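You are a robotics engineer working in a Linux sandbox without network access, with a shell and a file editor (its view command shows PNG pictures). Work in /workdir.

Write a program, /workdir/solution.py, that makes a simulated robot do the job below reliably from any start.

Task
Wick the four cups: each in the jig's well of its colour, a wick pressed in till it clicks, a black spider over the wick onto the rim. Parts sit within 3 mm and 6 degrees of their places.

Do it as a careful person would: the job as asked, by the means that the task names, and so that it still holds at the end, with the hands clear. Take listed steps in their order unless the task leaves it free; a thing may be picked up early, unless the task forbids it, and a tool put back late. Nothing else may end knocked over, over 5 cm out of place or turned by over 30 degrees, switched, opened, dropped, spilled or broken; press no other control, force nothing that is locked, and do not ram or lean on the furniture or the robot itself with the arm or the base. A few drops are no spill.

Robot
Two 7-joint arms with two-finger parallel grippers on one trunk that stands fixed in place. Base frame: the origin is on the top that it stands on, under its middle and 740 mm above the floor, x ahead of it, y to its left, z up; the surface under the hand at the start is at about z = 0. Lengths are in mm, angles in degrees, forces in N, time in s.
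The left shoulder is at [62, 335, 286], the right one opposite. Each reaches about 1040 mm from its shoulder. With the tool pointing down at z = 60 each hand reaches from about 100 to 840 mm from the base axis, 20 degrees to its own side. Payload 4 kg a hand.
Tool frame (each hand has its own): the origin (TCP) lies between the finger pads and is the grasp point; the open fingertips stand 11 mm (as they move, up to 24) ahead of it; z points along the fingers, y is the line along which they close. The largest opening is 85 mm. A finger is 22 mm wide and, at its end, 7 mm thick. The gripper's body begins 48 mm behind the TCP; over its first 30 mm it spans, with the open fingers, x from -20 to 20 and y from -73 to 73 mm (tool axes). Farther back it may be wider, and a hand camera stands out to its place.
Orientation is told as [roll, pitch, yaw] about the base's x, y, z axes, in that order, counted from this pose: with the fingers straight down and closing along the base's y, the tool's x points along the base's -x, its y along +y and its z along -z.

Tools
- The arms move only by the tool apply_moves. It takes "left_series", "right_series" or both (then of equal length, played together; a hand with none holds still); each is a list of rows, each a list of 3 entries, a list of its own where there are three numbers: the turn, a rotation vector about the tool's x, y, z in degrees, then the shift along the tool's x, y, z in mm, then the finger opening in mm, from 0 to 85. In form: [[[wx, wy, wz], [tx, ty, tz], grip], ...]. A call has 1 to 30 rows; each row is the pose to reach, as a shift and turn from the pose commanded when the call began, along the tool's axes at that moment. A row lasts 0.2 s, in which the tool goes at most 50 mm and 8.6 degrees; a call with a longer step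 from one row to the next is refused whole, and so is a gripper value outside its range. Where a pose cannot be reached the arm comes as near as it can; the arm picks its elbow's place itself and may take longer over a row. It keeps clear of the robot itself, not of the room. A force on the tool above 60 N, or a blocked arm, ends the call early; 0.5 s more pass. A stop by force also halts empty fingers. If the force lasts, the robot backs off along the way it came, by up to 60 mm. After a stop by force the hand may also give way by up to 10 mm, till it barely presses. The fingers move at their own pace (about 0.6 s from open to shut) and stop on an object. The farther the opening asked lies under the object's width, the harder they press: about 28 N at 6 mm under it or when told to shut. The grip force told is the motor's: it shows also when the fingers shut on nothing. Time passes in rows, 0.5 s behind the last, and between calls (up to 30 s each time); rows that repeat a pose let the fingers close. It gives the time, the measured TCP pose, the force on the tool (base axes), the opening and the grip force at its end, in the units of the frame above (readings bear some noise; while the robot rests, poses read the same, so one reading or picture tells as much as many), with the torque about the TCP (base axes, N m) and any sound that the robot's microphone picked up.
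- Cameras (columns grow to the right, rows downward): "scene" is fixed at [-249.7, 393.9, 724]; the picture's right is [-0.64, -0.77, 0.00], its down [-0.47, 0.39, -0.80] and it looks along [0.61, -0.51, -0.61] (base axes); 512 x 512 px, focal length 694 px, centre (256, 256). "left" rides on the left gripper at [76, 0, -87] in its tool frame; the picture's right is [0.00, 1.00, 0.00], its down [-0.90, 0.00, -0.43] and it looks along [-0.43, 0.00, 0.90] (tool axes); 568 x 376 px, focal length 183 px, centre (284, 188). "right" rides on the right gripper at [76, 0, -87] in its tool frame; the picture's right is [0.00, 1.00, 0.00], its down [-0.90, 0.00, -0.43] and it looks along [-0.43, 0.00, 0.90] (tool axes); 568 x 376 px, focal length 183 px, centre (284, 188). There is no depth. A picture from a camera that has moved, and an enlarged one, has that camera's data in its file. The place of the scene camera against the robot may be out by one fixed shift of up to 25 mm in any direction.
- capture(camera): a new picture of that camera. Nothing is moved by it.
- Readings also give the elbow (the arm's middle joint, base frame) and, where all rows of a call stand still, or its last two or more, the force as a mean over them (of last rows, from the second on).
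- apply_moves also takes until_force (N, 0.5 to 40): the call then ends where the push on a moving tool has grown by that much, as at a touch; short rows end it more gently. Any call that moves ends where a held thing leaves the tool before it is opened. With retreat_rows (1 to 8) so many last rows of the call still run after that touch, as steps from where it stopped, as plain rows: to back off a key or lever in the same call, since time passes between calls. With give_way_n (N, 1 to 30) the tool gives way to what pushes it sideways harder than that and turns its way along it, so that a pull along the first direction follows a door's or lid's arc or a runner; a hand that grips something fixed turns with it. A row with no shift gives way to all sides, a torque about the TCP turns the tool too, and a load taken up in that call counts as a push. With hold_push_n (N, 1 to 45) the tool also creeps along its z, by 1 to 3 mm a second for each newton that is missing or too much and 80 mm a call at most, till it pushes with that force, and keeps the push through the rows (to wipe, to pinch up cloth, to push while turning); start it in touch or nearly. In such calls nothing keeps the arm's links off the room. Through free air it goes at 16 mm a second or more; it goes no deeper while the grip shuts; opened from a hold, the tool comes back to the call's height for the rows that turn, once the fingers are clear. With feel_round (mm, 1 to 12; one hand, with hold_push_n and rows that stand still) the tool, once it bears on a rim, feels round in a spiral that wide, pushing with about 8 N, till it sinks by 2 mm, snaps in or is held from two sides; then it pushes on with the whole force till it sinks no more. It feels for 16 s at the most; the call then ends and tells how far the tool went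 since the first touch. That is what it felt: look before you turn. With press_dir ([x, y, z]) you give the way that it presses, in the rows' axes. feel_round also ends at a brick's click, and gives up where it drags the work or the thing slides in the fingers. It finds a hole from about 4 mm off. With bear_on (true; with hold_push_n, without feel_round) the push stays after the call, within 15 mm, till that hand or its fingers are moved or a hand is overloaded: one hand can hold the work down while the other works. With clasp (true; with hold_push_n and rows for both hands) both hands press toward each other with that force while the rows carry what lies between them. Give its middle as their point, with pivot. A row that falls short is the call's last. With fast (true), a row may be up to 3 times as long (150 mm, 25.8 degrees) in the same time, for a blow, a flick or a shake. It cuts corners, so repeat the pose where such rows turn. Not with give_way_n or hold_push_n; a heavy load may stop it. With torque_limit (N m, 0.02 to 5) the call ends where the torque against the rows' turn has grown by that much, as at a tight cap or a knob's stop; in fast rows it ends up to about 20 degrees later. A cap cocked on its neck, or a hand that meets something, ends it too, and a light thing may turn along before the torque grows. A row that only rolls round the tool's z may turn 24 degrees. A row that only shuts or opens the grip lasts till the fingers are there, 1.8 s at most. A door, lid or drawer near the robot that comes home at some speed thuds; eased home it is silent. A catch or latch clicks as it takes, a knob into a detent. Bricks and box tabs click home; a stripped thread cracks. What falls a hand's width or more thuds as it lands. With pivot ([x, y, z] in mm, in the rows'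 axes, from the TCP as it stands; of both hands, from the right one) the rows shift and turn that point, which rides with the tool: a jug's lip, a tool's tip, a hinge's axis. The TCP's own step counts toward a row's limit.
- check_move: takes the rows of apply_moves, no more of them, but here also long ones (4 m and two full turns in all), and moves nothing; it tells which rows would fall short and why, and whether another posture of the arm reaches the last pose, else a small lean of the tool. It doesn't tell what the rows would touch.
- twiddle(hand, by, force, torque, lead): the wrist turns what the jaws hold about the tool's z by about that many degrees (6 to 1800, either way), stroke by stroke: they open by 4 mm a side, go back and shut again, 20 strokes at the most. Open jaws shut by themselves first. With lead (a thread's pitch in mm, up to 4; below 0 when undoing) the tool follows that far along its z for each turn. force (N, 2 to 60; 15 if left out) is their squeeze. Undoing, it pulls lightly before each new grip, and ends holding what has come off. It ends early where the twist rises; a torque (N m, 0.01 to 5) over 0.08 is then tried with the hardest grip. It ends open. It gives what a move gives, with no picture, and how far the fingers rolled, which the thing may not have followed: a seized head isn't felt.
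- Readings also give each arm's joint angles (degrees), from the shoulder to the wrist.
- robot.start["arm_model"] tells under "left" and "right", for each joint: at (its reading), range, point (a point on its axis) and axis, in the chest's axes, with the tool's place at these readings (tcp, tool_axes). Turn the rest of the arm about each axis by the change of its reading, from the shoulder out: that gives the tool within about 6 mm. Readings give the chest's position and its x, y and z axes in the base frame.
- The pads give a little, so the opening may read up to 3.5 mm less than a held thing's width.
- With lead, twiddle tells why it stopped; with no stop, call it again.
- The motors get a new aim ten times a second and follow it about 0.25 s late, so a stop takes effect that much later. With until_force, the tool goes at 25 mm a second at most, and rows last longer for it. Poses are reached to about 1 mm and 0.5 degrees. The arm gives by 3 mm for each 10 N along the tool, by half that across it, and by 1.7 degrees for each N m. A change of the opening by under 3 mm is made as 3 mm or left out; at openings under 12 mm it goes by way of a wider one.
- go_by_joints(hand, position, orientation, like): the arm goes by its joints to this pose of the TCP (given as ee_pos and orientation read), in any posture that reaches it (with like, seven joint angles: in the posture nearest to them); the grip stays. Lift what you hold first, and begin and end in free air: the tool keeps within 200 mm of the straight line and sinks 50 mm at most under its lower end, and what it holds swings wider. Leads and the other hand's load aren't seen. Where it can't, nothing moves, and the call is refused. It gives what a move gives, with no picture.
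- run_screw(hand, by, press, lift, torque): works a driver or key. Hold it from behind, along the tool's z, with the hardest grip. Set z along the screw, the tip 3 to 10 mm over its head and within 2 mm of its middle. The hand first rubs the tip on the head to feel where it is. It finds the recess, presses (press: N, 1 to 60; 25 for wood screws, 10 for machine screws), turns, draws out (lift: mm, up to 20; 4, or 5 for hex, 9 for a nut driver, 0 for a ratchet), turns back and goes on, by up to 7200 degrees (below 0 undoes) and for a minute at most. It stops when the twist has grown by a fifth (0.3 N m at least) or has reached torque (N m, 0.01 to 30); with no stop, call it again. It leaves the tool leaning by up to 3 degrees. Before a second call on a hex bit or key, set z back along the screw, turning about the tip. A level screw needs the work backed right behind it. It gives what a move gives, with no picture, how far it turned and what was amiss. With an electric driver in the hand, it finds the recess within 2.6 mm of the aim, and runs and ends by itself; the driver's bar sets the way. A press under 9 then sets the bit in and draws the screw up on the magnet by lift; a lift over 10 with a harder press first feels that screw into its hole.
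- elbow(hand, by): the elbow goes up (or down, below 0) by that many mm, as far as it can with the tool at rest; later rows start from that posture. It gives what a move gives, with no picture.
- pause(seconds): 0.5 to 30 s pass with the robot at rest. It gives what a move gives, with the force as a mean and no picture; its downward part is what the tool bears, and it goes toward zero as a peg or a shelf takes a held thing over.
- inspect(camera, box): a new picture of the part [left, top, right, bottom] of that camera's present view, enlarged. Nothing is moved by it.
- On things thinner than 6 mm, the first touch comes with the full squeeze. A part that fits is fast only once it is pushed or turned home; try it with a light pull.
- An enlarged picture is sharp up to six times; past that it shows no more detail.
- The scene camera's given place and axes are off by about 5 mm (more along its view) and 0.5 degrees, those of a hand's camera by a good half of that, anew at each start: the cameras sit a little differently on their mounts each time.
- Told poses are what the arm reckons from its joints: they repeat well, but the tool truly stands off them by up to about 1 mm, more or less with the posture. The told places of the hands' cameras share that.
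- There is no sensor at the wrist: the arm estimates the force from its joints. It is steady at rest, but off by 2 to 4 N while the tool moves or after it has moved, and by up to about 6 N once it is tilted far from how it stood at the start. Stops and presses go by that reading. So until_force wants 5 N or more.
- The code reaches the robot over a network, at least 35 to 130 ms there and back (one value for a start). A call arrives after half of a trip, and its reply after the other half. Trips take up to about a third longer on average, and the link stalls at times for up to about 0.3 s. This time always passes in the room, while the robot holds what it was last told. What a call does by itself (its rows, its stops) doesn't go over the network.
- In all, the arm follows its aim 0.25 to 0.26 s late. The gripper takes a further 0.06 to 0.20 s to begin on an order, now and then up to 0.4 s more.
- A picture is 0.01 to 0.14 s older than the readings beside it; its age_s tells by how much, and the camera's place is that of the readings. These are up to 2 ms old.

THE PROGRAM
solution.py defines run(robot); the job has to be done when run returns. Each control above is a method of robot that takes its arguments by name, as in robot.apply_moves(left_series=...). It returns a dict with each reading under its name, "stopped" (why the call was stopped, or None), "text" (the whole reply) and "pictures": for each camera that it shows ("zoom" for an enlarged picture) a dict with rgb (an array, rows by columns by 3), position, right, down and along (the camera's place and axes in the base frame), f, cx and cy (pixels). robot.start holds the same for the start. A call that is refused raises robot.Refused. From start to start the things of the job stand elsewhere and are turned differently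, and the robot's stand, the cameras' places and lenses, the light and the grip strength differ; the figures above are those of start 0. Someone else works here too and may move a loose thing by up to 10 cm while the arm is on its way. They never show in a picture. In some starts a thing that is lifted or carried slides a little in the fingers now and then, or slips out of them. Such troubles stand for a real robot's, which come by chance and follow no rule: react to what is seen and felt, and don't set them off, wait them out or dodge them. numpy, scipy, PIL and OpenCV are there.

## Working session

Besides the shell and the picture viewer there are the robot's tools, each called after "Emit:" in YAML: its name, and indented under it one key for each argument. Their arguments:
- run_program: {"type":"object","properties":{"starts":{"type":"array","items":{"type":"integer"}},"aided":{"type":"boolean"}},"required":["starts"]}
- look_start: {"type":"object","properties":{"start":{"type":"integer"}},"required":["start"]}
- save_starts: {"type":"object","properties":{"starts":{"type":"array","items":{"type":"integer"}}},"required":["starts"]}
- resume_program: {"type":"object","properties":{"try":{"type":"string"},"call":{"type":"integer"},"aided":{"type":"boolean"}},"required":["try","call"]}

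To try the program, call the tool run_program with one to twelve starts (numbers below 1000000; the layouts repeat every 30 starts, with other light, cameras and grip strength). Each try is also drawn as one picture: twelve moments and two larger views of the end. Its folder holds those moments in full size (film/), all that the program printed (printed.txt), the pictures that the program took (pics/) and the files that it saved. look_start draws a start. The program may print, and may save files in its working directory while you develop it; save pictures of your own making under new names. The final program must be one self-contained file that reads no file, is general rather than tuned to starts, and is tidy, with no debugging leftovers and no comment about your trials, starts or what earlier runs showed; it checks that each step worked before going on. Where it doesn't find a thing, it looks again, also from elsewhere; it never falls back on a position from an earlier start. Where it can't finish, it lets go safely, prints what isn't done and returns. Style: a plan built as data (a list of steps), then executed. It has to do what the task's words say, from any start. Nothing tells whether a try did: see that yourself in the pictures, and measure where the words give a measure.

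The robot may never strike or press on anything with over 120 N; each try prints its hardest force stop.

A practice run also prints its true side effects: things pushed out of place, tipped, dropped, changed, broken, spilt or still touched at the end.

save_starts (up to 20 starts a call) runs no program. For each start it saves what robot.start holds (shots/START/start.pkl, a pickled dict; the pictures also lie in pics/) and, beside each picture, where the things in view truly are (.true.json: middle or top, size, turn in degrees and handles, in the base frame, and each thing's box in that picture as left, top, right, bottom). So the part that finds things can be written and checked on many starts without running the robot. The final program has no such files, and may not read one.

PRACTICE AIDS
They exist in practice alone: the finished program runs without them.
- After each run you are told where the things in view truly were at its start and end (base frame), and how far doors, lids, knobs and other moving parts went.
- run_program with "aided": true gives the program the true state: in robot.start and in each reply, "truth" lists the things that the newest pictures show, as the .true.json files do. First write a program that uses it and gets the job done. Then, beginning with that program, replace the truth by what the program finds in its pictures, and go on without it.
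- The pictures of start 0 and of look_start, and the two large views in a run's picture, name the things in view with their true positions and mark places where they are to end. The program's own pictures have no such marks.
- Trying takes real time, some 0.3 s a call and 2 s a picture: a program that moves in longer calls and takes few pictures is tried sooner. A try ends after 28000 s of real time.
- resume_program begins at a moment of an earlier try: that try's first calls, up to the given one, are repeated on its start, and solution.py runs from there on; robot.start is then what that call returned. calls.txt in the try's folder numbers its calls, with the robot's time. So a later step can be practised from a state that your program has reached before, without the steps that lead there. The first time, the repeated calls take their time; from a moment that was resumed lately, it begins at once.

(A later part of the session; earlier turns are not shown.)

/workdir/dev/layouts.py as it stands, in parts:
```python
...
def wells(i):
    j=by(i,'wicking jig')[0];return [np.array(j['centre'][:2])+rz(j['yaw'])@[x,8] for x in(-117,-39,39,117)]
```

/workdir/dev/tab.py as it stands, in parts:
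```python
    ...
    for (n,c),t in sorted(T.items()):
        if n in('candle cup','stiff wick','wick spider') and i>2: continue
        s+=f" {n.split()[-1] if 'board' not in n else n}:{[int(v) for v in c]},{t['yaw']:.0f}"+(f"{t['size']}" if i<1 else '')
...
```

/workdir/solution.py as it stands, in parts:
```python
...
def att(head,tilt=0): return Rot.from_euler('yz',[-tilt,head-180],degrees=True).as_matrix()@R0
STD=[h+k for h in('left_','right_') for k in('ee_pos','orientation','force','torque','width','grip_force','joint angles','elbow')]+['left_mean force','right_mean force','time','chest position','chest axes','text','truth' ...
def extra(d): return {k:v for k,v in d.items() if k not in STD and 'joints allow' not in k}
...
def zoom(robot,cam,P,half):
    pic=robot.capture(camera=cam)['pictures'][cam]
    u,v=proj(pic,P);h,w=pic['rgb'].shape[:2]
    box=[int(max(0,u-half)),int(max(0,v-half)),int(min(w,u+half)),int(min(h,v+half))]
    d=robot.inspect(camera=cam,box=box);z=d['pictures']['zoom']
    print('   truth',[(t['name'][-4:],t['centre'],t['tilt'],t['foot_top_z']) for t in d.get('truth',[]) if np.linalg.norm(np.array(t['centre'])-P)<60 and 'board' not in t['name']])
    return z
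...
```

View /workdir/dev/m.png

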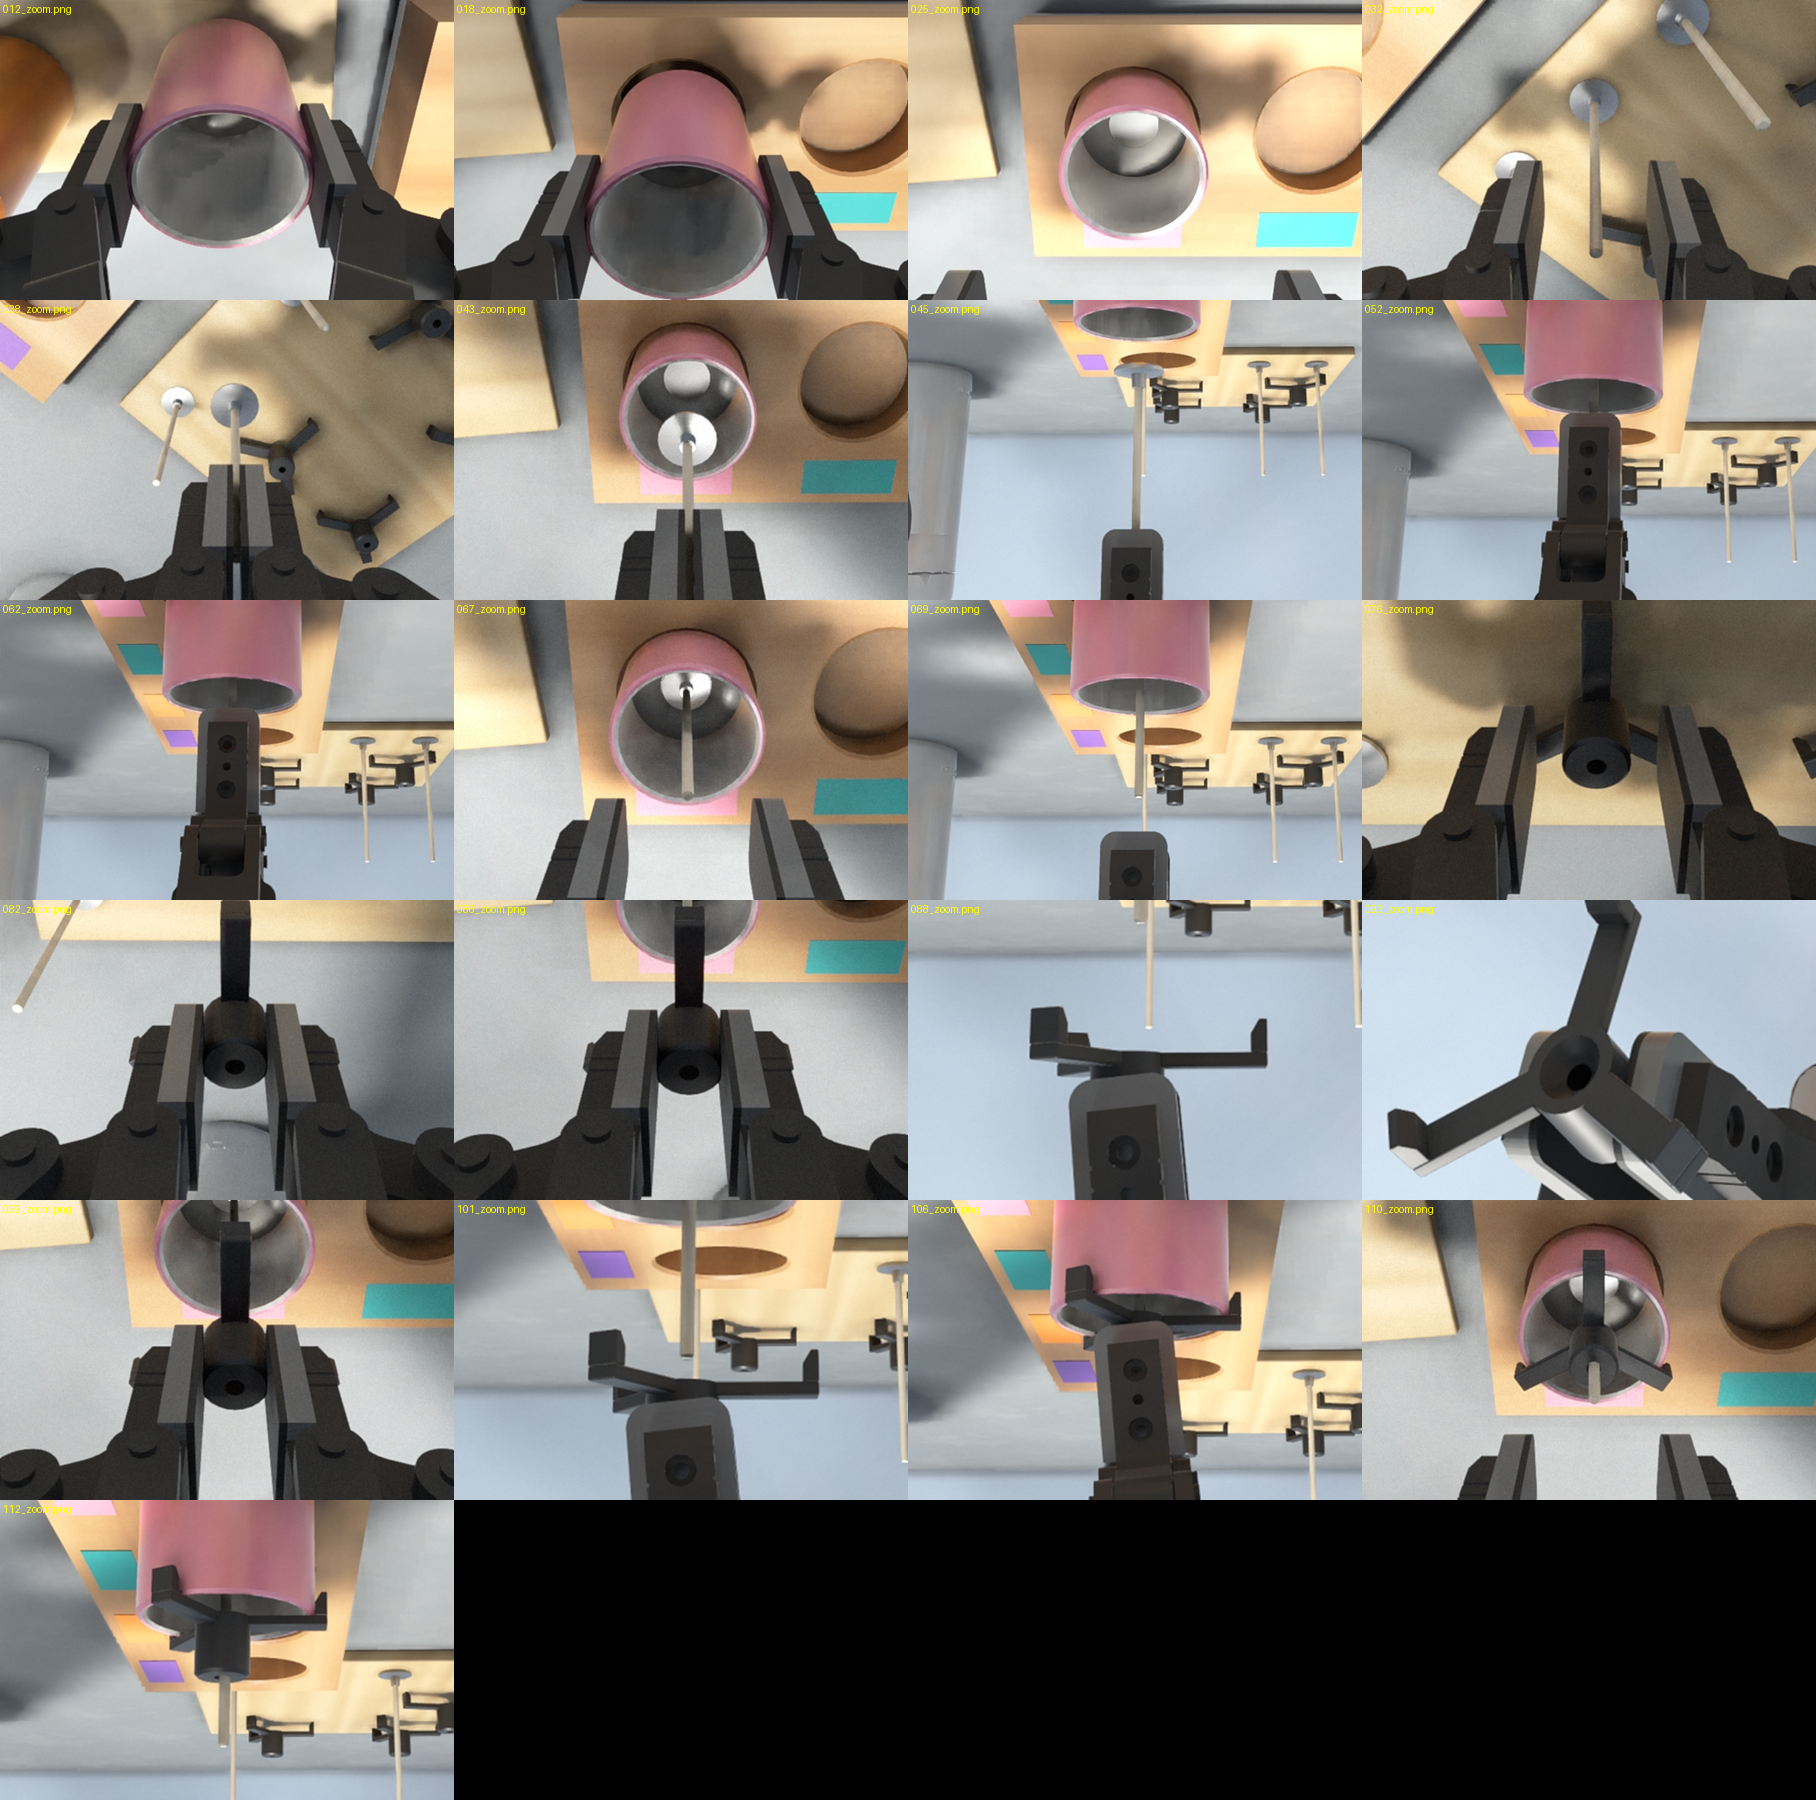

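```bash
mkdir -p /workdir/dev/src && cd /workdir/dev/src && cat > 10_head.py <<'E'
"""Wick four candle cups: cups into their wells, wicks clicked in, spiders onto the rims.

Lengths are in mm, angles in degrees, forces in N; places are in the robot's base frame.
A tool attitude is told as a heading (the way its camera side faces) and a tilt (about the
line along which the fingers close, the camera side going down).
"""
from dataclasses import dataclass, field

import cv2
import numpy as np
from scipy import ndimage, optimize
from scipy.spatial.transform import Rotation

# The jig, in its own frame: x along the row of wells, y away from the labels.
COLOURS = ("pink", "teal", "orange", "purple")
JIG_HALF = (162.0, 52.0)
JIG_TOP = 32.0
WELL_X = (-117.0, -39.0, 39.0, 117.0)
WELL_Y = 8.0
WELL_FLOOR = 14.0
LABEL_Y = -38.0
LABEL_HALF = (22.0, 9.0)

# The parts; heights count from a part's foot.
BOARD_TOP = 8.0
CUP_RADIUS, CUP_HEIGHT = 26.0, 60.0
WICK_RADIUS, WICK_HEIGHT = 10.0, 92.0
SPIDER_RADIUS, SPIDER_HEIGHT = 30.0, 25.0
RIM = WELL_FLOOR + CUP_HEIGHT
WICK_SEAT = 19.0
SPIDER_SEAT = RIM - 7.0

# The leaflet leans back on its stand.
LEAFLET_HALF, LEAFLET_TOP, LEAFLET_LEAN = 210.0, 265.0, 0.5

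# The robot.
UPPER_ARM, FOREARM, WRIST = 420.8, 314.5, 309.5
SHOULDER = {"left": np.array([62.0, 335.0, 286.0]), "right": np.array([62.0, -335.0, 286.0])}
FINGERS_DOWN = np.diag([-1.0, 1.0, -1.0])
UP = np.array([0.0, 0.0, 1.0])
HIGH = 330.0


class Setback(Exception):
    """A step did not work out; it may be tried anew."""


def wrap(angle, period=360.0):
    return (angle + period / 2) % period - period / 2


def along(angle):
    """Level unit vector(s) of a heading."""
    angle = np.radians(angle)
    return np.stack([np.cos(angle), np.sin(angle), np.zeros_like(angle)], -1)


def bearing(vector):
    return float(np.degrees(np.arctan2(vector[1], vector[0])))


def turn(rotvec):
    return Rotation.from_rotvec(rotvec, degrees=True).as_matrix()


def spin(angle):
    return turn([0.0, 0.0, angle])


def attitude(heading, tilt=0.0):
    return spin(heading - 180.0) @ turn([0.0, -tilt, 0.0]) @ FINGERS_DOWN


def apart(a, b):
    """Level distance between two places."""
    return float(np.hypot(a[0] - b[0], a[1] - b[1]))


@dataclass
class Pose:
    """A place and axes (the columns of R)."""
    p: np.ndarray
    R: np.ndarray = field(default_factory=lambda: np.eye(3))

    def __matmul__(self, other):
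        return Pose(self.p + self.R @ other.p, self.R @ other.R)

    def inverse(self):
        return Pose(-self.R.T @ self.p, self.R.T)

    def points(self, local):
        return np.asarray(local, float) @ self.R.T + self.p

    def shifted(self, by):
        return Pose(self.p + by, self.R)

    def at_height(self, z):
        return Pose(np.array([self.p[0], self.p[1], z]), self.R)

    def offset_to(self, other):
        """Turn and shift, along this pose's axes, that lead to the other pose."""
        return (Rotation.from_matrix(self.R.T @ other.R).as_rotvec(degrees=True),
                self.R.T @ (other.p - self.p))

    @property
    def yaw(self):
        return bearing(self.R[:, 0])

    @property
    def lean(self):
        return float(np.degrees(np.arccos(np.clip(self.R[2, 2], -1, 1))))


def upright(x, y, z, yaw=0.0):
    return Pose(np.array([x, y, z], float), spin(yaw))


E
cat > 20_motion.py <<'E'
# ---------------------------------------------------------------- reach and clearance

def fingertip(opening):
    """How far the fingertips stand ahead of the TCP."""
    return min(24.0, np.sqrt(57.15 ** 2 - (opening / 2 - 4.9) ** 2) - 32.0)


def strain(side, pose):
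    """How awkward a pose is for an arm with its elbow up; infinite if it is out of reach."""
    span = pose.p - WRIST * pose.R[:, 2] - SHOULDER[side]
    reach = np.linalg.norm(span)
    if not 258.0 < reach < 715.0:
        return np.inf
    ahead = span / reach
    across = np.cross(UP, ahead)
    across /= np.linalg.norm(across)
    part = (reach ** 2 + UPPER_ARM ** 2 - FOREARM ** 2) / (2 * reach)
    elbow = part * ahead + np.sqrt(UPPER_ARM ** 2 - part ** 2) * np.cross(ahead, across)
    hinge = np.cross((span - elbow) / FOREARM, pose.R[:, 2])
    bend = np.degrees(np.arctan2(np.linalg.norm(hinge), (span - elbow) @ pose.R[:, 2] / FOREARM))
    twist = np.degrees(np.arctan2(np.linalg.norm(np.cross(across, hinge)), across @ hinge))
    roll = np.degrees(np.arctan2(hinge @ pose.R[:, 0], -hinge @ pose.R[:, 1]))
    if not 12.0 < bend < 110.0 or twist > 100.0 or abs(roll) > 135.0:
        return np.inf
    return (max(0.0, 270.0 - reach) + max(0.0, 22.0 - bend) + max(0.0, bend - 100.0)
            + (twist / 30.0) ** 2 + (roll / 50.0) ** 2)


def block(x, y, z, step=8.0):
    """Points that fill a box given by its three ranges."""
    axes = [np.linspace(lo, hi, int(np.ceil((hi - lo) / step)) + 1) for lo, hi in (x, y, z)]
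    return np.stack(np.meshgrid(*axes), -1).reshape(-1, 3)


def hand_points(opening):
    """Points in the tool frame that outline the fingers, the gripper, its camera and the wrist."""
    tip, inner = fingertip(opening), opening / 2
    finger = np.vstack([block((-11, 11), (inner, inner + 7), (tip - 8, tip)),
                        block((-8, 8), (inner + 7, inner + 14), (tip - 38, tip - 10)),
                        block((-14, 14), (inner + 10, inner + 31), (tip - 70, tip - 45), 10)])
    return np.vstack([finger, finger * [1, -1, 1],
                      block((-20, 20), (-62, 62), (-78, -48), 14),
                      block((58, 94), (-16, 16), (-105, -69), 12),
                      block((-45, 85), (-48, 48), (-190, -130), 33),
                      block((-40, 40), (-40, 40), (-350, -230), 40)])


@dataclass
class Room:
    """What a hand must keep clear of: upright posts (x, y, radius, top) and the leaflet."""
    posts: np.ndarray
    leaflet: Pose

    def clearance(self, points):
        level = np.hypot(points[:, None, 0] - self.posts[:, 0],
                         points[:, None, 1] - self.posts[:, 1]) - self.posts[:, 2]
        above = points[:, None, 2] - self.posts[:, 3]
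        gaps = np.where((level > 0) & (above > 0), np.hypot(level, above), np.maximum(level, above))
        back, aside, z = self.leaflet.inverse().points(points).T
        off_leaflet = np.max([np.abs(aside) - LEAFLET_HALF, z - LEAFLET_TOP,
                              (LEAFLET_LEAN * z - back) / np.hypot(1, LEAFLET_LEAN)], axis=0)
        return float(min(gaps.min(), off_leaflet.min()))


ROBOT_POSTS = [(0, 0, 50, 900), (45, 0, 35, 95), (60, 330, 50, 330), (60, -330, 50, 330)]


# ---------------------------------------------------------------- moving

def subdivide(path, step, angle_step=7.5):
    """Poses along path(0..1), close enough together to be rows of a move."""
    for count in range(1, 400):
        poses = [path(k / count) for k in range(count + 1)]
        steps = [a.offset_to(b) for a, b in zip(poses, poses[1:])]
        if all(np.linalg.norm(w) <= angle_step and np.linalg.norm(t) <= step for w, t in steps):
            break
    return poses[1:]


def line(start, end, step=40.0):
    w, _ = start.offset_to(end)
    return subdivide(lambda s: Pose(start.p + s * (end.p - start.p), start.R @ turn(s * w)), step)


class Arm:
    """One arm: its readings, the pose it was last told, and its ways of moving."""

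    def __init__(self, robot, side):
        self.robot, self.side = robot, side
        self.heard = []
        self.note(robot.start)
        self.aim = self.pose
        self.opening = 85.0
        self.camera = Camera(robot, side)

    def note(self, reply):
        def read(name):
            return np.array(reply[f"{self.side}_{name}"], float)
        R = Rotation.from_euler("xyz", read("orientation"), degrees=True).as_matrix()
        self.pose = Pose(read("ee_pos"), R @ FINGERS_DOWN)
        self.force, self.joints, self.elbow = read("force"), read("joint angles"), read("elbow")
        self.width = float(read("width"))
        self.stopped = reply["stopped"]
        if reply.get("heard"):
            self.heard.append(str(reply["heard"]))

    def follow(self, poses, **options):
        """Pass through the poses; tells whether the last one was reached."""
        for first in range(0, len(poses), 30):
            part = poses[first:first + 30]
            rows = [[w.tolist(), t.tolist(), self.opening]
                    for w, t in (self.aim.offset_to(pose) for pose in part)]
            reply = self.robot.apply_moves(**{f"{self.side}_series": rows}, **options)
            self.note(reply)
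            self.aim = part[-1]
            fell_short = any("out of reach" in key for key in reply)
            if self.stopped or fell_short:
                self.aim = self.pose
                return False
        return True

    def go(self, pose, step=40.0):
        """Go straight to a pose through free air."""
        if not self.follow(line(self.aim, pose, step)):
            raise Setback(f"the {self.side} hand did not get there ({self.stopped or 'out of reach'})")

    def rest(self):
        self.note(self.robot.pause(seconds=0.5))

    def settle(self, pose):
        """Go to a pose and take out the error that the readings show."""
        self.go(pose, step=20.0)
        for _ in range(2):
            self.rest()
            error = pose.p - self.pose.p
            if np.linalg.norm(error) < 0.4:
                break
            self.go(self.aim.shifted(error))

    def feel(self, shift, force=7.0):
        """Move slowly by a shift until the hand meets something; tells whether it did."""
        return not self.follow(line(self.aim, self.aim.shifted(shift), 5.0), until_force=force)

    def grip(self, opening):
        self.opening = float(opening)
        self.follow([self.aim])

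    def outward(self, place):
        return bearing(np.asarray(place) - SHOULDER[self.side])

    def polar(self, pose):
        """The wrist's distance and bearing from the shoulder, and the tool's height and attitude."""
        span = pose.p - WRIST * pose.R[:, 2] - SHOULDER[self.side]
        heading = bearing(pose.R[:, 1]) + 90.0
        tilt = np.degrees(np.arctan2(-pose.R[2, 0], -pose.R[2, 2]))
        return np.array([np.hypot(span[0], span[1]), bearing(span), pose.p[2],
                         wrap(heading - bearing(span)), tilt])

    def arc(self, start, end, step=35.0):
        """A way round the shoulder on which the wrist never rolls through its limit."""
        a, b = self.polar(start), self.polar(end)
        roll = self.joints[6] * (1.0 if self.side == "left" else -1.0)
        if abs(a[3]) > 120.0 and abs(roll) > 100.0 and a[3] * roll > 0:
            a[3] -= 360.0 * np.sign(a[3])

        def plain(q):
            R = attitude(q[1] + q[3], q[4])
            return Pose(SHOULDER[self.side] + q[0] * along(q[1]) + WRIST * R[:, 2], R).at_height(q[2])
        rests = [plain(a).offset_to(start), plain(b).offset_to(end)]

        def path(s):
            w, t = ((1 - s) * u + s * v for u, v in zip(*rests))
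            return plain(a + s * (b - a)) @ Pose(t, turn(w))
        return subdivide(path, step)

    def travel(self, goal, room, floor, load=np.zeros((0, 3))):
        """Rise, swing over and sink to the goal, no lower than the floor and clear of the room."""
        points = np.vstack([hand_points(self.opening), load])
        lowest = max(floor, min(self.aim.p[2], goal.p[2]))
        for z in np.append(np.arange(lowest, HIGH + 60.0, 30.0), max(lowest, HIGH + 60.0)):
            start = self.aim.at_height(max(z, self.aim.p[2]))
            end = goal.at_height(max(z, goal.p[2]))
            way = self.arc(start, end)
            wanted = min(15.0, room.clearance(start.points(points)), room.clearance(end.points(points)))
            if min(room.clearance(pose.points(points)) for pose in way) >= max(wanted, 6.0):
                break
        if not self.follow(line(self.aim, start) + way + line(end, goal)):
            raise Setback(f"the {self.side} hand did not get there ({self.stopped or 'out of reach'})")
        self.keep_elbow_up()

    def keep_elbow_up(self):
        span = self.pose.p - WRIST * self.pose.R[:, 2] - SHOULDER[self.side]
        aside = np.cross(along(bearing(span)), self.elbow - SHOULDER[self.side])[2]
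        if abs(aside) > 110.0:
            self.note(self.robot.elbow(hand=self.side, by=120.0))
            self.aim = self.pose


E
cat > /workdir/dev/aided.py <<'E'
import pickle
class Camera:
    def __init__(s,robot,side): s.robot,s.side=robot,side
LOG=[]
def plog(arm,tag):
    print(arm.side[0],tag,np.round(arm.pose.p,1),'J',arm.joints.astype(int),'F',arm.force,'w',arm.width,(arm.stopped or '')[:90],arm.heard); arm.heard=[]
def shot(arm,tag,P=None,size=None,**meta):
    r=arm.robot; d=r.capture(camera=arm.side); pic=d['pictures'][arm.side]; T=d['truth']; zs=[]
    for Q,sz in ([] if P is None else zip(P,size)):
        v=np.array(Q,float)-pic['position'];z=v@pic['along'];u=pic['cx']+pic['f']*(v@pic['right'])/z;w=pic['cy']+pic['f']*(v@pic['down'])/z
        h=max(20,pic['f']*sz/z)
        box=[int(max(0,u-h)),int(max(0,w-h)),int(min(568,u+h)),int(min(376,w+h))]
        zs.append(r.inspect(camera=arm.side,box=box)['pictures']['zoom'])
    LOG.append(dict(tag=tag,side=arm.side,pic=pic,zooms=zs,truth=T,p=arm.pose.p,R=arm.pose.R,width=arm.width,**meta))
    return T
KIND={'cup':dict(name='candle cup',open=66,width=52,shut=44,back=10,h=44,k=0,r=26,top=60),
      'wick':dict(name='stiff wick',open=24,width=3,shut=0,back=14,h=78,k=0,r=10,top=92),
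      'spider':dict(name='wick spider',open=30,width=16,shut=6,back=4,h=16,k=.85,r=30,top=25)}
def tpose(t):
    c=np.array(t['centre'],float)
    if t['name']=='wick spider': c=c-spin(t['yaw'])@[0,6.1,0]
    return upright(c[0],c[1],t['foot_top_z'][0],t['yaw']+90)
def hold(k,part,head,tilt):
    R=attitude(head,tilt);g=part.p+UP*(k['h']+k['k']*11*np.sin(np.radians(tilt)))
    return Pose(g-R[:,2]*(fingertip(k['width'])-k['back']),R)
def run(robot):
    try: job(robot)
    finally: pickle.dump(LOG,open('log.pkl','wb'))
def job(robot):
    L,R=Arm(robot,'left'),Arm(robot,'right');W={}
    def upd(T):
        for n in set(t['name'] for t in T):
            new=[t for t in T if t['name']==n];old=W.get(n,[])
            if len(new)==len(old) or len(new)==4: 
                for t in new:
                    if old and min(np.linalg.norm(np.subtract(t['centre'],o['centre'])) for o in old)>4 and t['foot_top_z'][0]<10: print('   CHANGED',t)
                W[n]=new
            else:
                for t in new:
                    if len(old)<(4 if n in('candle cup','stiff wick','wick spider') else 1) and not any(apart(t['centre'],o['centre'])<5 for o in old): old.append(t)
                    else:
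                        i=int(np.argmin([np.linalg.norm(np.subtract(t['centre'],o['centre'])) for o in old]))
                        if np.linalg.norm(np.subtract(t['centre'],old[i]['centre']))>4 and t['foot_top_z'][0]<10: print('   CHANGED',t)
                        old[i]=t
                W[n]=old
    def room(*skip):
        posts=list(ROBOT_POSTS)
        for k in KIND.values():
            for t in W.get(k['name'],[]):
                p=tpose(t).p
                if any(apart(p,s)<8 for s in skip) or p[2]>80: continue
                posts.append((p[0],p[1],2 if k['r']==10 else k['r'],p[2]+k['top']) if k['r']!=30 else (p[0],p[1],8,p[2]+25))
        j=jig()
        for x in np.linspace(-115,115,7): posts.append((*j.points([x,0,0])[:2],58,32))
        lf=W['wicking leaflet'][0];P=upright(*lf['centre'][:2],0,lf['yaw']+90)
        return Room(np.array(posts,float),P@upright(-96.5,0,0))
    def jig():
        j=W['wicking jig'][0];return upright(*j['centre'][:2],0,j['yaw'])
    def plan(arm,kind,part,dest):
        k=KIND[kind];best=(np.inf,)
        pts=hand_points(k['open']);ra,rb=room(part.p),room(dest.p,part.p)
        def cost(o,head,tilt,rm):
            g=hold(k,o,head,tilt);c=strain(arm.side,g)+0.3*strain(arm.side,g.shifted(UP*70))
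            if c==np.inf:return c
            cl=rm.clearance(g.points(pts));return np.inf if cl<2 else c+max(0,14-cl)
        for tilt in range(0,37,4):
            if tilt*0.5>best[0]:break
            for r1 in range(-120,121,15):
                h1=arm.outward(part.p)+r1;c1=cost(part,h1,tilt,ra)+tilt*0.5
                if c1>=best[0]:continue
                H=[h1+dest.yaw-part.yaw+120*i for i in range(3)] if kind=='spider' else [arm.outward(dest.p)+r for r in range(-120,121,15)]
                for h2 in H:
                    c=c1+cost(dest,h2,tilt,rb)
                    if c<best[0]:best=(c,tilt,h1,h2)
        print('plan',kind,np.round(part.p),np.round(dest.p),np.round(best,1),'rho',round(wrap(best[2]-arm.outward(part.p))),round(wrap(best[3]-arm.outward(dest.p))));return best[1:]
    for a in(L,R): a.go(a.aim.at_height(340))
    park={L:Pose(np.array([330,335,HIGH]),attitude(0)),R:Pose(np.array([330,-335,HIGH]),attitude(0))}
    for a in(L,R): a.follow(a.arc(a.aim,park[a]));a.keep_elbow_up();a.rest();upd(shot(a,'park'))
    for a in(L,R):
        sg=1 if a is L else -1
        a.follow(a.arc(a.aim,Pose(np.array([330,sg*60,HIGH]),attitude(0,-8))));a.rest();upd(shot(a,'survey',[[280,0,20],[300,sg*300,20],[500,0,20]],[200,170,170]))
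        j=jig();c=j.p+UP*210
        for r in(-70,0,70):
            a.travel(Pose(c,attitude(a.outward(c)+r)),room(),200);a.rest();upd(shot(a,'calib',[j.p+UP*32],[150]))
        a.travel(park[a],room(),200)
    def move(arm,kind,pick,dest,i):
        k=KIND[kind];part=tpose(pick());tilt,h1,h2=plan(arm,kind,part,dest());arm.opening=k['open']
        for _ in range(3):
            g=hold(k,part,h1,tilt);lift=k['top']-k['h']+k['back']+30
            arm.travel(g.shifted(UP*max(lift,55)),room(),155);arm.rest()
            upd(shot(arm,'pick '+kind,[part.p+UP*k['top']*(.5 if kind=='wick' else 1)],[42 if kind!='wick' else 45],at=part.p,i=i))
            new=tpose(min(W[k['name']],key=lambda t:apart(tpose(t).p,part.p)))
            if apart(new.p,part.p)<3:break
            print('MOVED',kind,part.p,new.p);part=new;tilt,h1,h2=plan(arm,kind,part,dest())
        arm.settle(g.shifted(UP*max(lift,55)))
        if arm.feel(-UP*max(lift,55)): plog(arm,'BUMP')
        arm.grip(k['shut']);plog(arm,'grip')
        def inhand(tag,extra=[],size=[]):
            o=arm.pose@rel
            T=shot(arm,tag+' '+kind,[o.p+UP*{'cup':45,'wick':10,'spider':15}[kind]]+extra,[{'cup':40,'wick':25,'spider':34}[kind]]+size,i=i,rel=(rel.p,rel.R),dest=dest().p);upd(T)
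            t=min([t for t in T if t['name']==k['name']],key=lambda t:np.linalg.norm(tpose(t).p-o.p));off=tpose(t).p-o.p
            if np.linalg.norm(off)>2.2 or t['tilt']>0:print('   SLID',tag,kind,np.round(off,1),'tool',np.round(off@arm.pose.R,1),t)
            return off
        rel=g.inverse()@part;inhand('grasp')
        zc={'cup':90,'wick':126,'spider':126}[kind]+g.p[2]-part.p[2]
        arm.go(g.at_height(zc),25);arm.rest();inhand('lifted')
        d=dest();g2=hold(k,d,h2,tilt)
        arm.travel(g2.at_height(zc),room(part.p),zc);arm.rest();plog(arm,'over')
        off=inhand('over',[[d.p[0],d.p[1],32 if kind=='cup' else 74]],[100 if kind=='cup' else 40]);d=dest();g2=hold(k,d,h2,tilt)
        if np.linalg.norm(off)>2.2:g2=g2.shifted(-off)
        near={'cup':28,'wick':25,'spider':48}[kind]
        arm.settle(g2.shifted(UP*near));inhand('near');f0=arm.force
        hit=arm.feel(-UP*(near+6));print('   touch',hit,np.round(arm.pose.p-g2.p,1),arm.force-f0)
        if kind=='wick':
            for _ in range(12):
                arm.follow([arm.aim.shifted(-UP*2)])
                if arm.heard or arm.force[2]-f0[2]>35:break
            print('   press',np.round(arm.pose.p-g2.p,1),arm.force-f0,arm.heard)
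            arm.go(arm.aim.at_height(arm.pose.p[2]))
        plog(arm,'set');arm.grip(k['open'] if kind!='cup' else 62);arm.go(arm.aim.shifted(UP*65),25);arm.rest()
        T=shot(arm,'placed '+kind,[[d.p[0],d.p[1],80]],[45],i=i,dest=d.p);upd(T);print('   now',[(t['name'],t['centre'],t['tilt'],t['foot_top_z']) for t in T if apart(t['centre'],d.p)<20],np.round(d.p,1))
    cups=sorted(W['candle cup'],key=lambda t:t['centre'][0]);near=sorted(cups[:2],key=lambda t:t['centre'][1]);far=sorted(cups[2:],key=lambda t:t['centre'][1])
    order=[near[0],far[1],near[1],far[0]]
    def seat(i,z):return lambda:jig()@upright(WELL_X[i],WELL_Y,z,90)
    def attempt(f,arm,*a):
        try:f(arm,*a)
        except Setback as e:
            print('SETBACK',e);plog(arm,'');arm.rest();plog(arm,'');arm.grip(85);T=shot(arm,'lost');print([t for t in T if t['tilt']>0])
            arm.go(arm.aim.at_height(260));arm.rest();T=shot(arm,'lost high');upd(T)
    for i in range(4): attempt(move,L,'cup',lambda:min(W['candle cup'],key=lambda t:apart(t['centre'],order[i]['centre'])),seat(i,14),i)
    L.travel(park[L],room(),200)
    for kind,z in(('wick',20),('spider',67)):
        R.opening=85;R.travel(Pose(np.array([330,-200,260]),attitude(0,-8)),room(),200);R.rest();upd(shot(R,'survey2',[[300,-300,20],[280,0,60]],[170,170]))
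        for i in range(4):
            c=[t for t in W[KIND[kind]['name']] if t['foot_top_z'][0]==8 and t['tilt']<5]
            if c:attempt(move,R,kind,lambda:c[0],seat(i,z),i)
    R.opening=85;R.travel(Pose(np.array([330,-60,260]),attitude(0,-8)),room(),200);R.rest();shot(R,'final',[jig().p+UP*70],[170])
    R.travel(park[R],room(),200)
E
cd /workdir && cat dev/src/10_head.py dev/src/20_motion.py dev/aided.py > solution.py && python3 -c "
import solution as s,numpy as np
for p,h,t in (([400,-335,340],0,0),([183,-8,110],160,22),([280,-418,65],-20,6)):
    print(s.strain('right',s.Pose(np.array(p,float),s.attitude(h,t))))
print(len(s.hand_points(30)))"
```

```text
1.9693683752058318e-32
1.9453828886247269
0.00016701282375075198
540
```

Emit:
run_program:
  starts: [2]
  aided: true

```text
start 2: the program ran to its end; ended at 453 s after 497 calls; force stops 0; side effects: none; picture: runs/007_start2/film.png
truly, at the start (base frame, mm): wicking jig middle [256.0, 130.0, 16.0], turned -14.0 degrees; candle cup middle [240.0, 363.0, 38.0], turned -100.0 degrees; wick spider middle [265.0, -190.0, 20.0], turned 21.0 degrees; candle cup middle [342.0, 434.0, 38.0], turned -100.0 degrees; wick spider middle [244.0, -268.0, 20.0], turned -90.0 degrees; candle cup middle [255.0, 449.0, 38.0], turned -100.0 degrees; wick spider middle [336.0, -186.0, 20.0], turned -90.0 degrees; candle cup middle [327.0, 348.0, 38.0], turned -100.0 degrees; wick spider middle [336.0, -268.0, 20.0], turned -90.0 degrees; stiff wick middle [218.0, -117.0, 54.0], turned -90.0 degrees; stiff wick middle [266.0, -117.0, 54.0], turned -90.0 degrees; stiff wick middle [314.0, -117.0, 54.0], turned -90.0 degrees; stiff wick middle [362.0, -117.0, 54.0], turned -90.0 degrees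; wicking leaflet middle [543.0, 105.0, 133.0], turned -92.0 degrees; cup board middle [291.0, 398.0, 4.0], turned -100.0 degrees; wick board middle [290.0, -202.0, 4.0], turned -90.0 degrees
truly, at the end (base frame, mm): wicking jig middle [256.0, 130.0, 16.0], turned -14.0 degrees; candle cup middle [145.0, 166.0, 44.0], turned -158.0 degrees; wick spider middle [139.0, 165.0, 79.0], turned 106.0 degrees; candle cup middle [220.0, 147.0, 44.0], turned -169.0 degrees; wick spider middle [221.0, 153.0, 79.0], turned -14.0 degrees; candle cup middle [296.0, 128.0, 44.0], turned -172.0 degrees; wick spider middle [298.0, 135.0, 79.0], turned -14.0 degrees; candle cup middle [372.0, 109.0, 44.0], turned -139.0 degrees; wick spider middle [373.0, 115.0, 79.0], turned -5.0 degrees; stiff wick middle [145.0, 166.0, 65.0], turned -79.0 degrees; stiff wick middle [220.0, 147.0, 65.0], turned -65.0 degrees; stiff wick middle [296.0, 128.0, 65.0], turned -63.0 degrees; stiff wick middle [372.0, 109.0, 65.0], turned -54.0 degrees; cup board middle [291.0, 399.0, 4.0], turned -100.0 degrees; wick board middle [290.0, -202.0, 4.0], turned -90.0 degrees; wicking leaflet middle [543.0, 105.0, 133.0], turned -92.0 degrees
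 21  73   6] F [0.6 0.9 0.1] w 16.0  []
   touch True [-0.1  0.2 -1.1] [-0.1 -1.3  0.1]
r set [143.6 169.  103. ] J [ 67  46 -26  81  22  65   4] F [-0.3  0.1  0.9] w 16.0 stopped in row 11 (right hand): the force on the tool changed by as much as was asked; the []
   now [('candle cup', [145.0, 166.0, 44.0], 0, [14.0, 74.0]), ('wick spider', [139.0, 165.0, 79.0], 0, [67.0, 92.0]), ('stiff wick', [145.0, 166.0, 65.0], 0, [19.0, 111.0])] [144.4 166.1  67. ]
plan spider [ 238. -268.    8.] [220. 147.  67.] [ 8.1 16.   5.9 81.9] rho -15 10
r grip [ 243.4 -267.7   45.5] J [ 13  30  -2 137  -2  27  -6] F [1.  0.4 0.8] w 16.0  []
r over [220.1 152.4 164. ] J [ 62  47 -21  65  16  85  -2] F [-0.8 -0.9  1.2] w 16.0  []
   touch True [-0.5  0.1 -0.5] [-1.1  1.4 -0.8]
r set [220.4 152.8 104.3] J [ 63  51 -20  69  17  77  -3] F [-0.7  0.6  0.1] w 16.0 stopped in row 11 (right hand): the force on the tool changed by as much as was asked; the []
   now [('candle cup', [220.0, 147.0, 44.0], 0, [14.0, 74.0]), ('wick spider', [221.0, 153.0, 79.0], 0, [67.0, 92.0]), ('stiff wick', [220.0, 147.0, 65.0], 0, [19.0, 111.0])] [220.1 147.2  67. ]
plan spider [ 330. -186.    8.] [296. 128.  67.] [ 2.4  4.  -0.9 75.1] rho -30 12
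r grip [ 330.5 -186.5   44.6] J [ 24  30  -2 128  -1  24 -25] F [0.9 0.  1.3] w 16.0  []
r over [296.5 129.  161.9] J [ 51  40 -21  79  15  67   0] F [ 0.8 -0.5  0.7] w 16.0  []
   touch True [ 0.2 -0.1 -0.2] [-0.7  1.   0.8]
r set [296.3 129.6 103.4] J [ 52  44 -19  83  16  59  -1] F [-0.7  0.7  0.6] w 16.0 stopped in row 11 (right hand): the force on the tool changed by as much as was asked; the []
   now [('candle cup', [296.0, 128.0, 44.0], 0, [14.0, 74.0]), ('wick spider', [298.0, 135.0, 79.0], 0, [67.0, 92.0]), ('stiff wick', [296.0, 128.0, 65.0], 0, [19.0, 111.0])] [295.8 128.3  67. ]
plan spider [ 330. -268.    8.] [371. 109.  67.] [ 3.  4. -1. 75.] rho -15 20
r grip [ 329.9 -268.5   44.1] J [ 11  29   0 133  -1  21 -11] F [-0.2 -0.1  0.2] w 16.0  []
r over [371.8 110.4 161.9] J [ 44  42 -20  73  15  70   9] F [ 1.4 -0.2  0.7] w 16.0  []
   touch True [-0.9  0.3 33.1] [-0.1  0.2  0.7]
r set [370.9 111.1 136.7] J [ 45  44 -19  75  15  67   8] F [0.7 0.6 1.4] w 16.0 stopped in row 5 (right hand): the force on the tool changed by as much as was asked; the  []
   now [('candle cup', [372.0, 109.0, 44.0], 0, [14.0, 74.0]), ('wick spider', [373.0, 115.0, 79.0], 0, [67.0, 92.0]), ('stiff wick', [372.0, 109.0, 65.0], 0, [19.0, 111.0])] [371.5 109.5  67. ]
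```

```bash
cd /workdir; r=$(ls -d runs/* | tail -1); ls $r; cut -c1-220 $r/printed.txt | grep -v -E '^. (grip|over|set)' | head -60
```

```text
calls.txt
film
film.png
log.pkl
pics
printed.txt
solution.py
plan cup [240. 363.   8.] [144. 166.  14.] [  8.1  16.   -6.1 -64. ] rho -15 0
   touch True [0.  0.3 0.2] [1.  0.  1.3]
   now [('candle cup', [145.0, 166.0, 44.0], 0, [14.0, 74.0])] [144.4 166.1  14. ]
plan cup [342. 434.   8.] [220. 147.  14.] [  2.    4.   19.5 -49.9] rho 0 0
   touch True [ 0.4 -0.1 -0.2] [-0.4 -0.8  0.5]
   now [('candle cup', [220.0, 148.0, 44.0], 0, [14.0, 74.0])] [220.1 147.2  14. ]
plan cup [255. 449.   8.] [296. 128.  14.] [  4.    8.   30.6 -41.5] rho 0 0
   touch True [-0.6  0.8 -0.7] [-0.4  0.7  1.8]
   now [('candle cup', [296.0, 129.0, 44.0], 0, [14.0, 74.0])] [295.8 128.3  14. ]
plan cup [327. 348.   8.] [371. 109.  14.] [  2.    4.    2.8 -36.1] rho 0 0
   touch True [-0.3  0.4 -0.4] [-1.7  1.1  2.4]
   now [('candle cup', [372.0, 110.0, 44.0], 0, [14.0, 74.0])] [371.5 109.5  14. ]
plan wick [ 218. -117.    8.] [144. 166.  20.] [ 0.   0.  54.4 80.7] rho 0 0
   touch True [0.4 0.  0.1] [-1.7  0.9  2.2]
   press [ 0.2 -0.7 -1.1] [-1.7 -2.  10.7] ['snap']
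   now [('candle cup', [145.0, 166.0, 44.0], 0, [14.0, 74.0]), ('stiff wick', [145.0, 166.0, 65.0], 0, [19.0, 111.0])] [144.4 166.1  20. ]
plan wick [ 266. -117.    8.] [220. 147.  20.] [ 0.   0.  46.9 71.8] rho 0 0
   touch True [0.9 0.2 0.5] [ 0.7 -0.4  1.5]
   press [ 0.5  0.7 -0.8] [ 0.7 -2.2  9.8] ['snap']
   now [('candle cup', [220.0, 147.0, 44.0], 0, [14.0, 74.0]), ('stiff wick', [220.0, 147.0, 65.0], 0, [19.0, 111.0])] [220.1 147.2  20. ]
plan wick [ 314. -117.    8.] [296. 128.  20.] [ 0.   0.  40.9 63.2] rho 0 0
   touch True [ 0.8  0.4 -0.7] [1.  0.6 0.8]
   press [ 0.6  0.8 -2.1] [ 0.7 -0.4  7.9] ['snap']
   now [('candle cup', [296.0, 128.0, 44.0], 0, [14.0, 74.0]), ('stiff wick', [296.0, 128.0, 65.0], 0, [19.0, 111.0])] [295.8 128.3  20. ]
plan wick [ 362. -117.    8.] [371. 109.  20.] [ 0.   0.  36.  55.2] rho 0 0
   touch True [ 0.1  0.4 -0.6] [ 0.1 -1.4  1. ]
   press [ 0.4  0.7 -1.3] [-0.8 -2.7  8.1] ['snap']
   now [('candle cup', [372.0, 109.0, 44.0], 0, [14.0, 74.0]), ('stiff wick', [372.0, 109.0, 65.0], 0, [19.0, 111.0])] [371.5 109.5  20. ]
plan spider [ 267. -196.    8.] [144. 166.  67.] [  4.3   8.   19.2 104.2] rho -15 24
   touch True [-0.1  0.2 -1.1] [-0.1 -1.3  0.1]
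   now [('candle cup', [145.0, 166.0, 44.0], 0, [14.0, 74.0]), ('wick spider', [139.0, 165.0, 79.0], 0, [67.0, 92.0]), ('stiff wick', [145.0, 166.0, 65.0], 0, [19.0, 111.0])] [144.4 166.1  67. ]
plan spider [ 238. -268.    8.] [220. 147.  67.] [ 8.1 16.   5.9 81.9] rho -15 10
   touch True [-0.5  0.1 -0.5] [-1.1  1.4 -0.8]
   now [('candle cup', [220.0, 147.0, 44.0], 0, [14.0, 74.0]), ('wick spider', [221.0, 153.0, 79.0], 0, [67.0, 92.0]), ('stiff wick', [220.0, 147.0, 65.0], 0, [19.0, 111.0])] [220.1 147.2  67. ]
plan spider [ 330. -186.    8.] [296. 128.  67.] [ 2.4  4.  -0.9 75.1] rho -30 12
   touch True [ 0.2 -0.1 -0.2] [-0.7  1.   0.8]
   now [('candle cup', [296.0, 128.0, 44.0], 0, [14.0, 74.0]), ('wick spider', [298.0, 135.0, 79.0], 0, [67.0, 92.0]), ('stiff wick', [296.0, 128.0, 65.0], 0, [19.0, 111.0])] [295.8 128.3  67. ]
plan spider [ 330. -268.    8.] [371. 109.  67.] [ 3.  4. -1. 75.] rho -15 20
   touch True [-0.9  0.3 33.1] [-0.1  0.2  0.7]
   now [('candle cup', [372.0, 109.0, 44.0], 0, [14.0, 74.0]), ('wick spider', [373.0, 115.0, 79.0], 0, [67.0, 92.0]), ('stiff wick', [372.0, 109.0, 65.0], 0, [19.0, 111.0])] [371.5 109.5  67. ]
```

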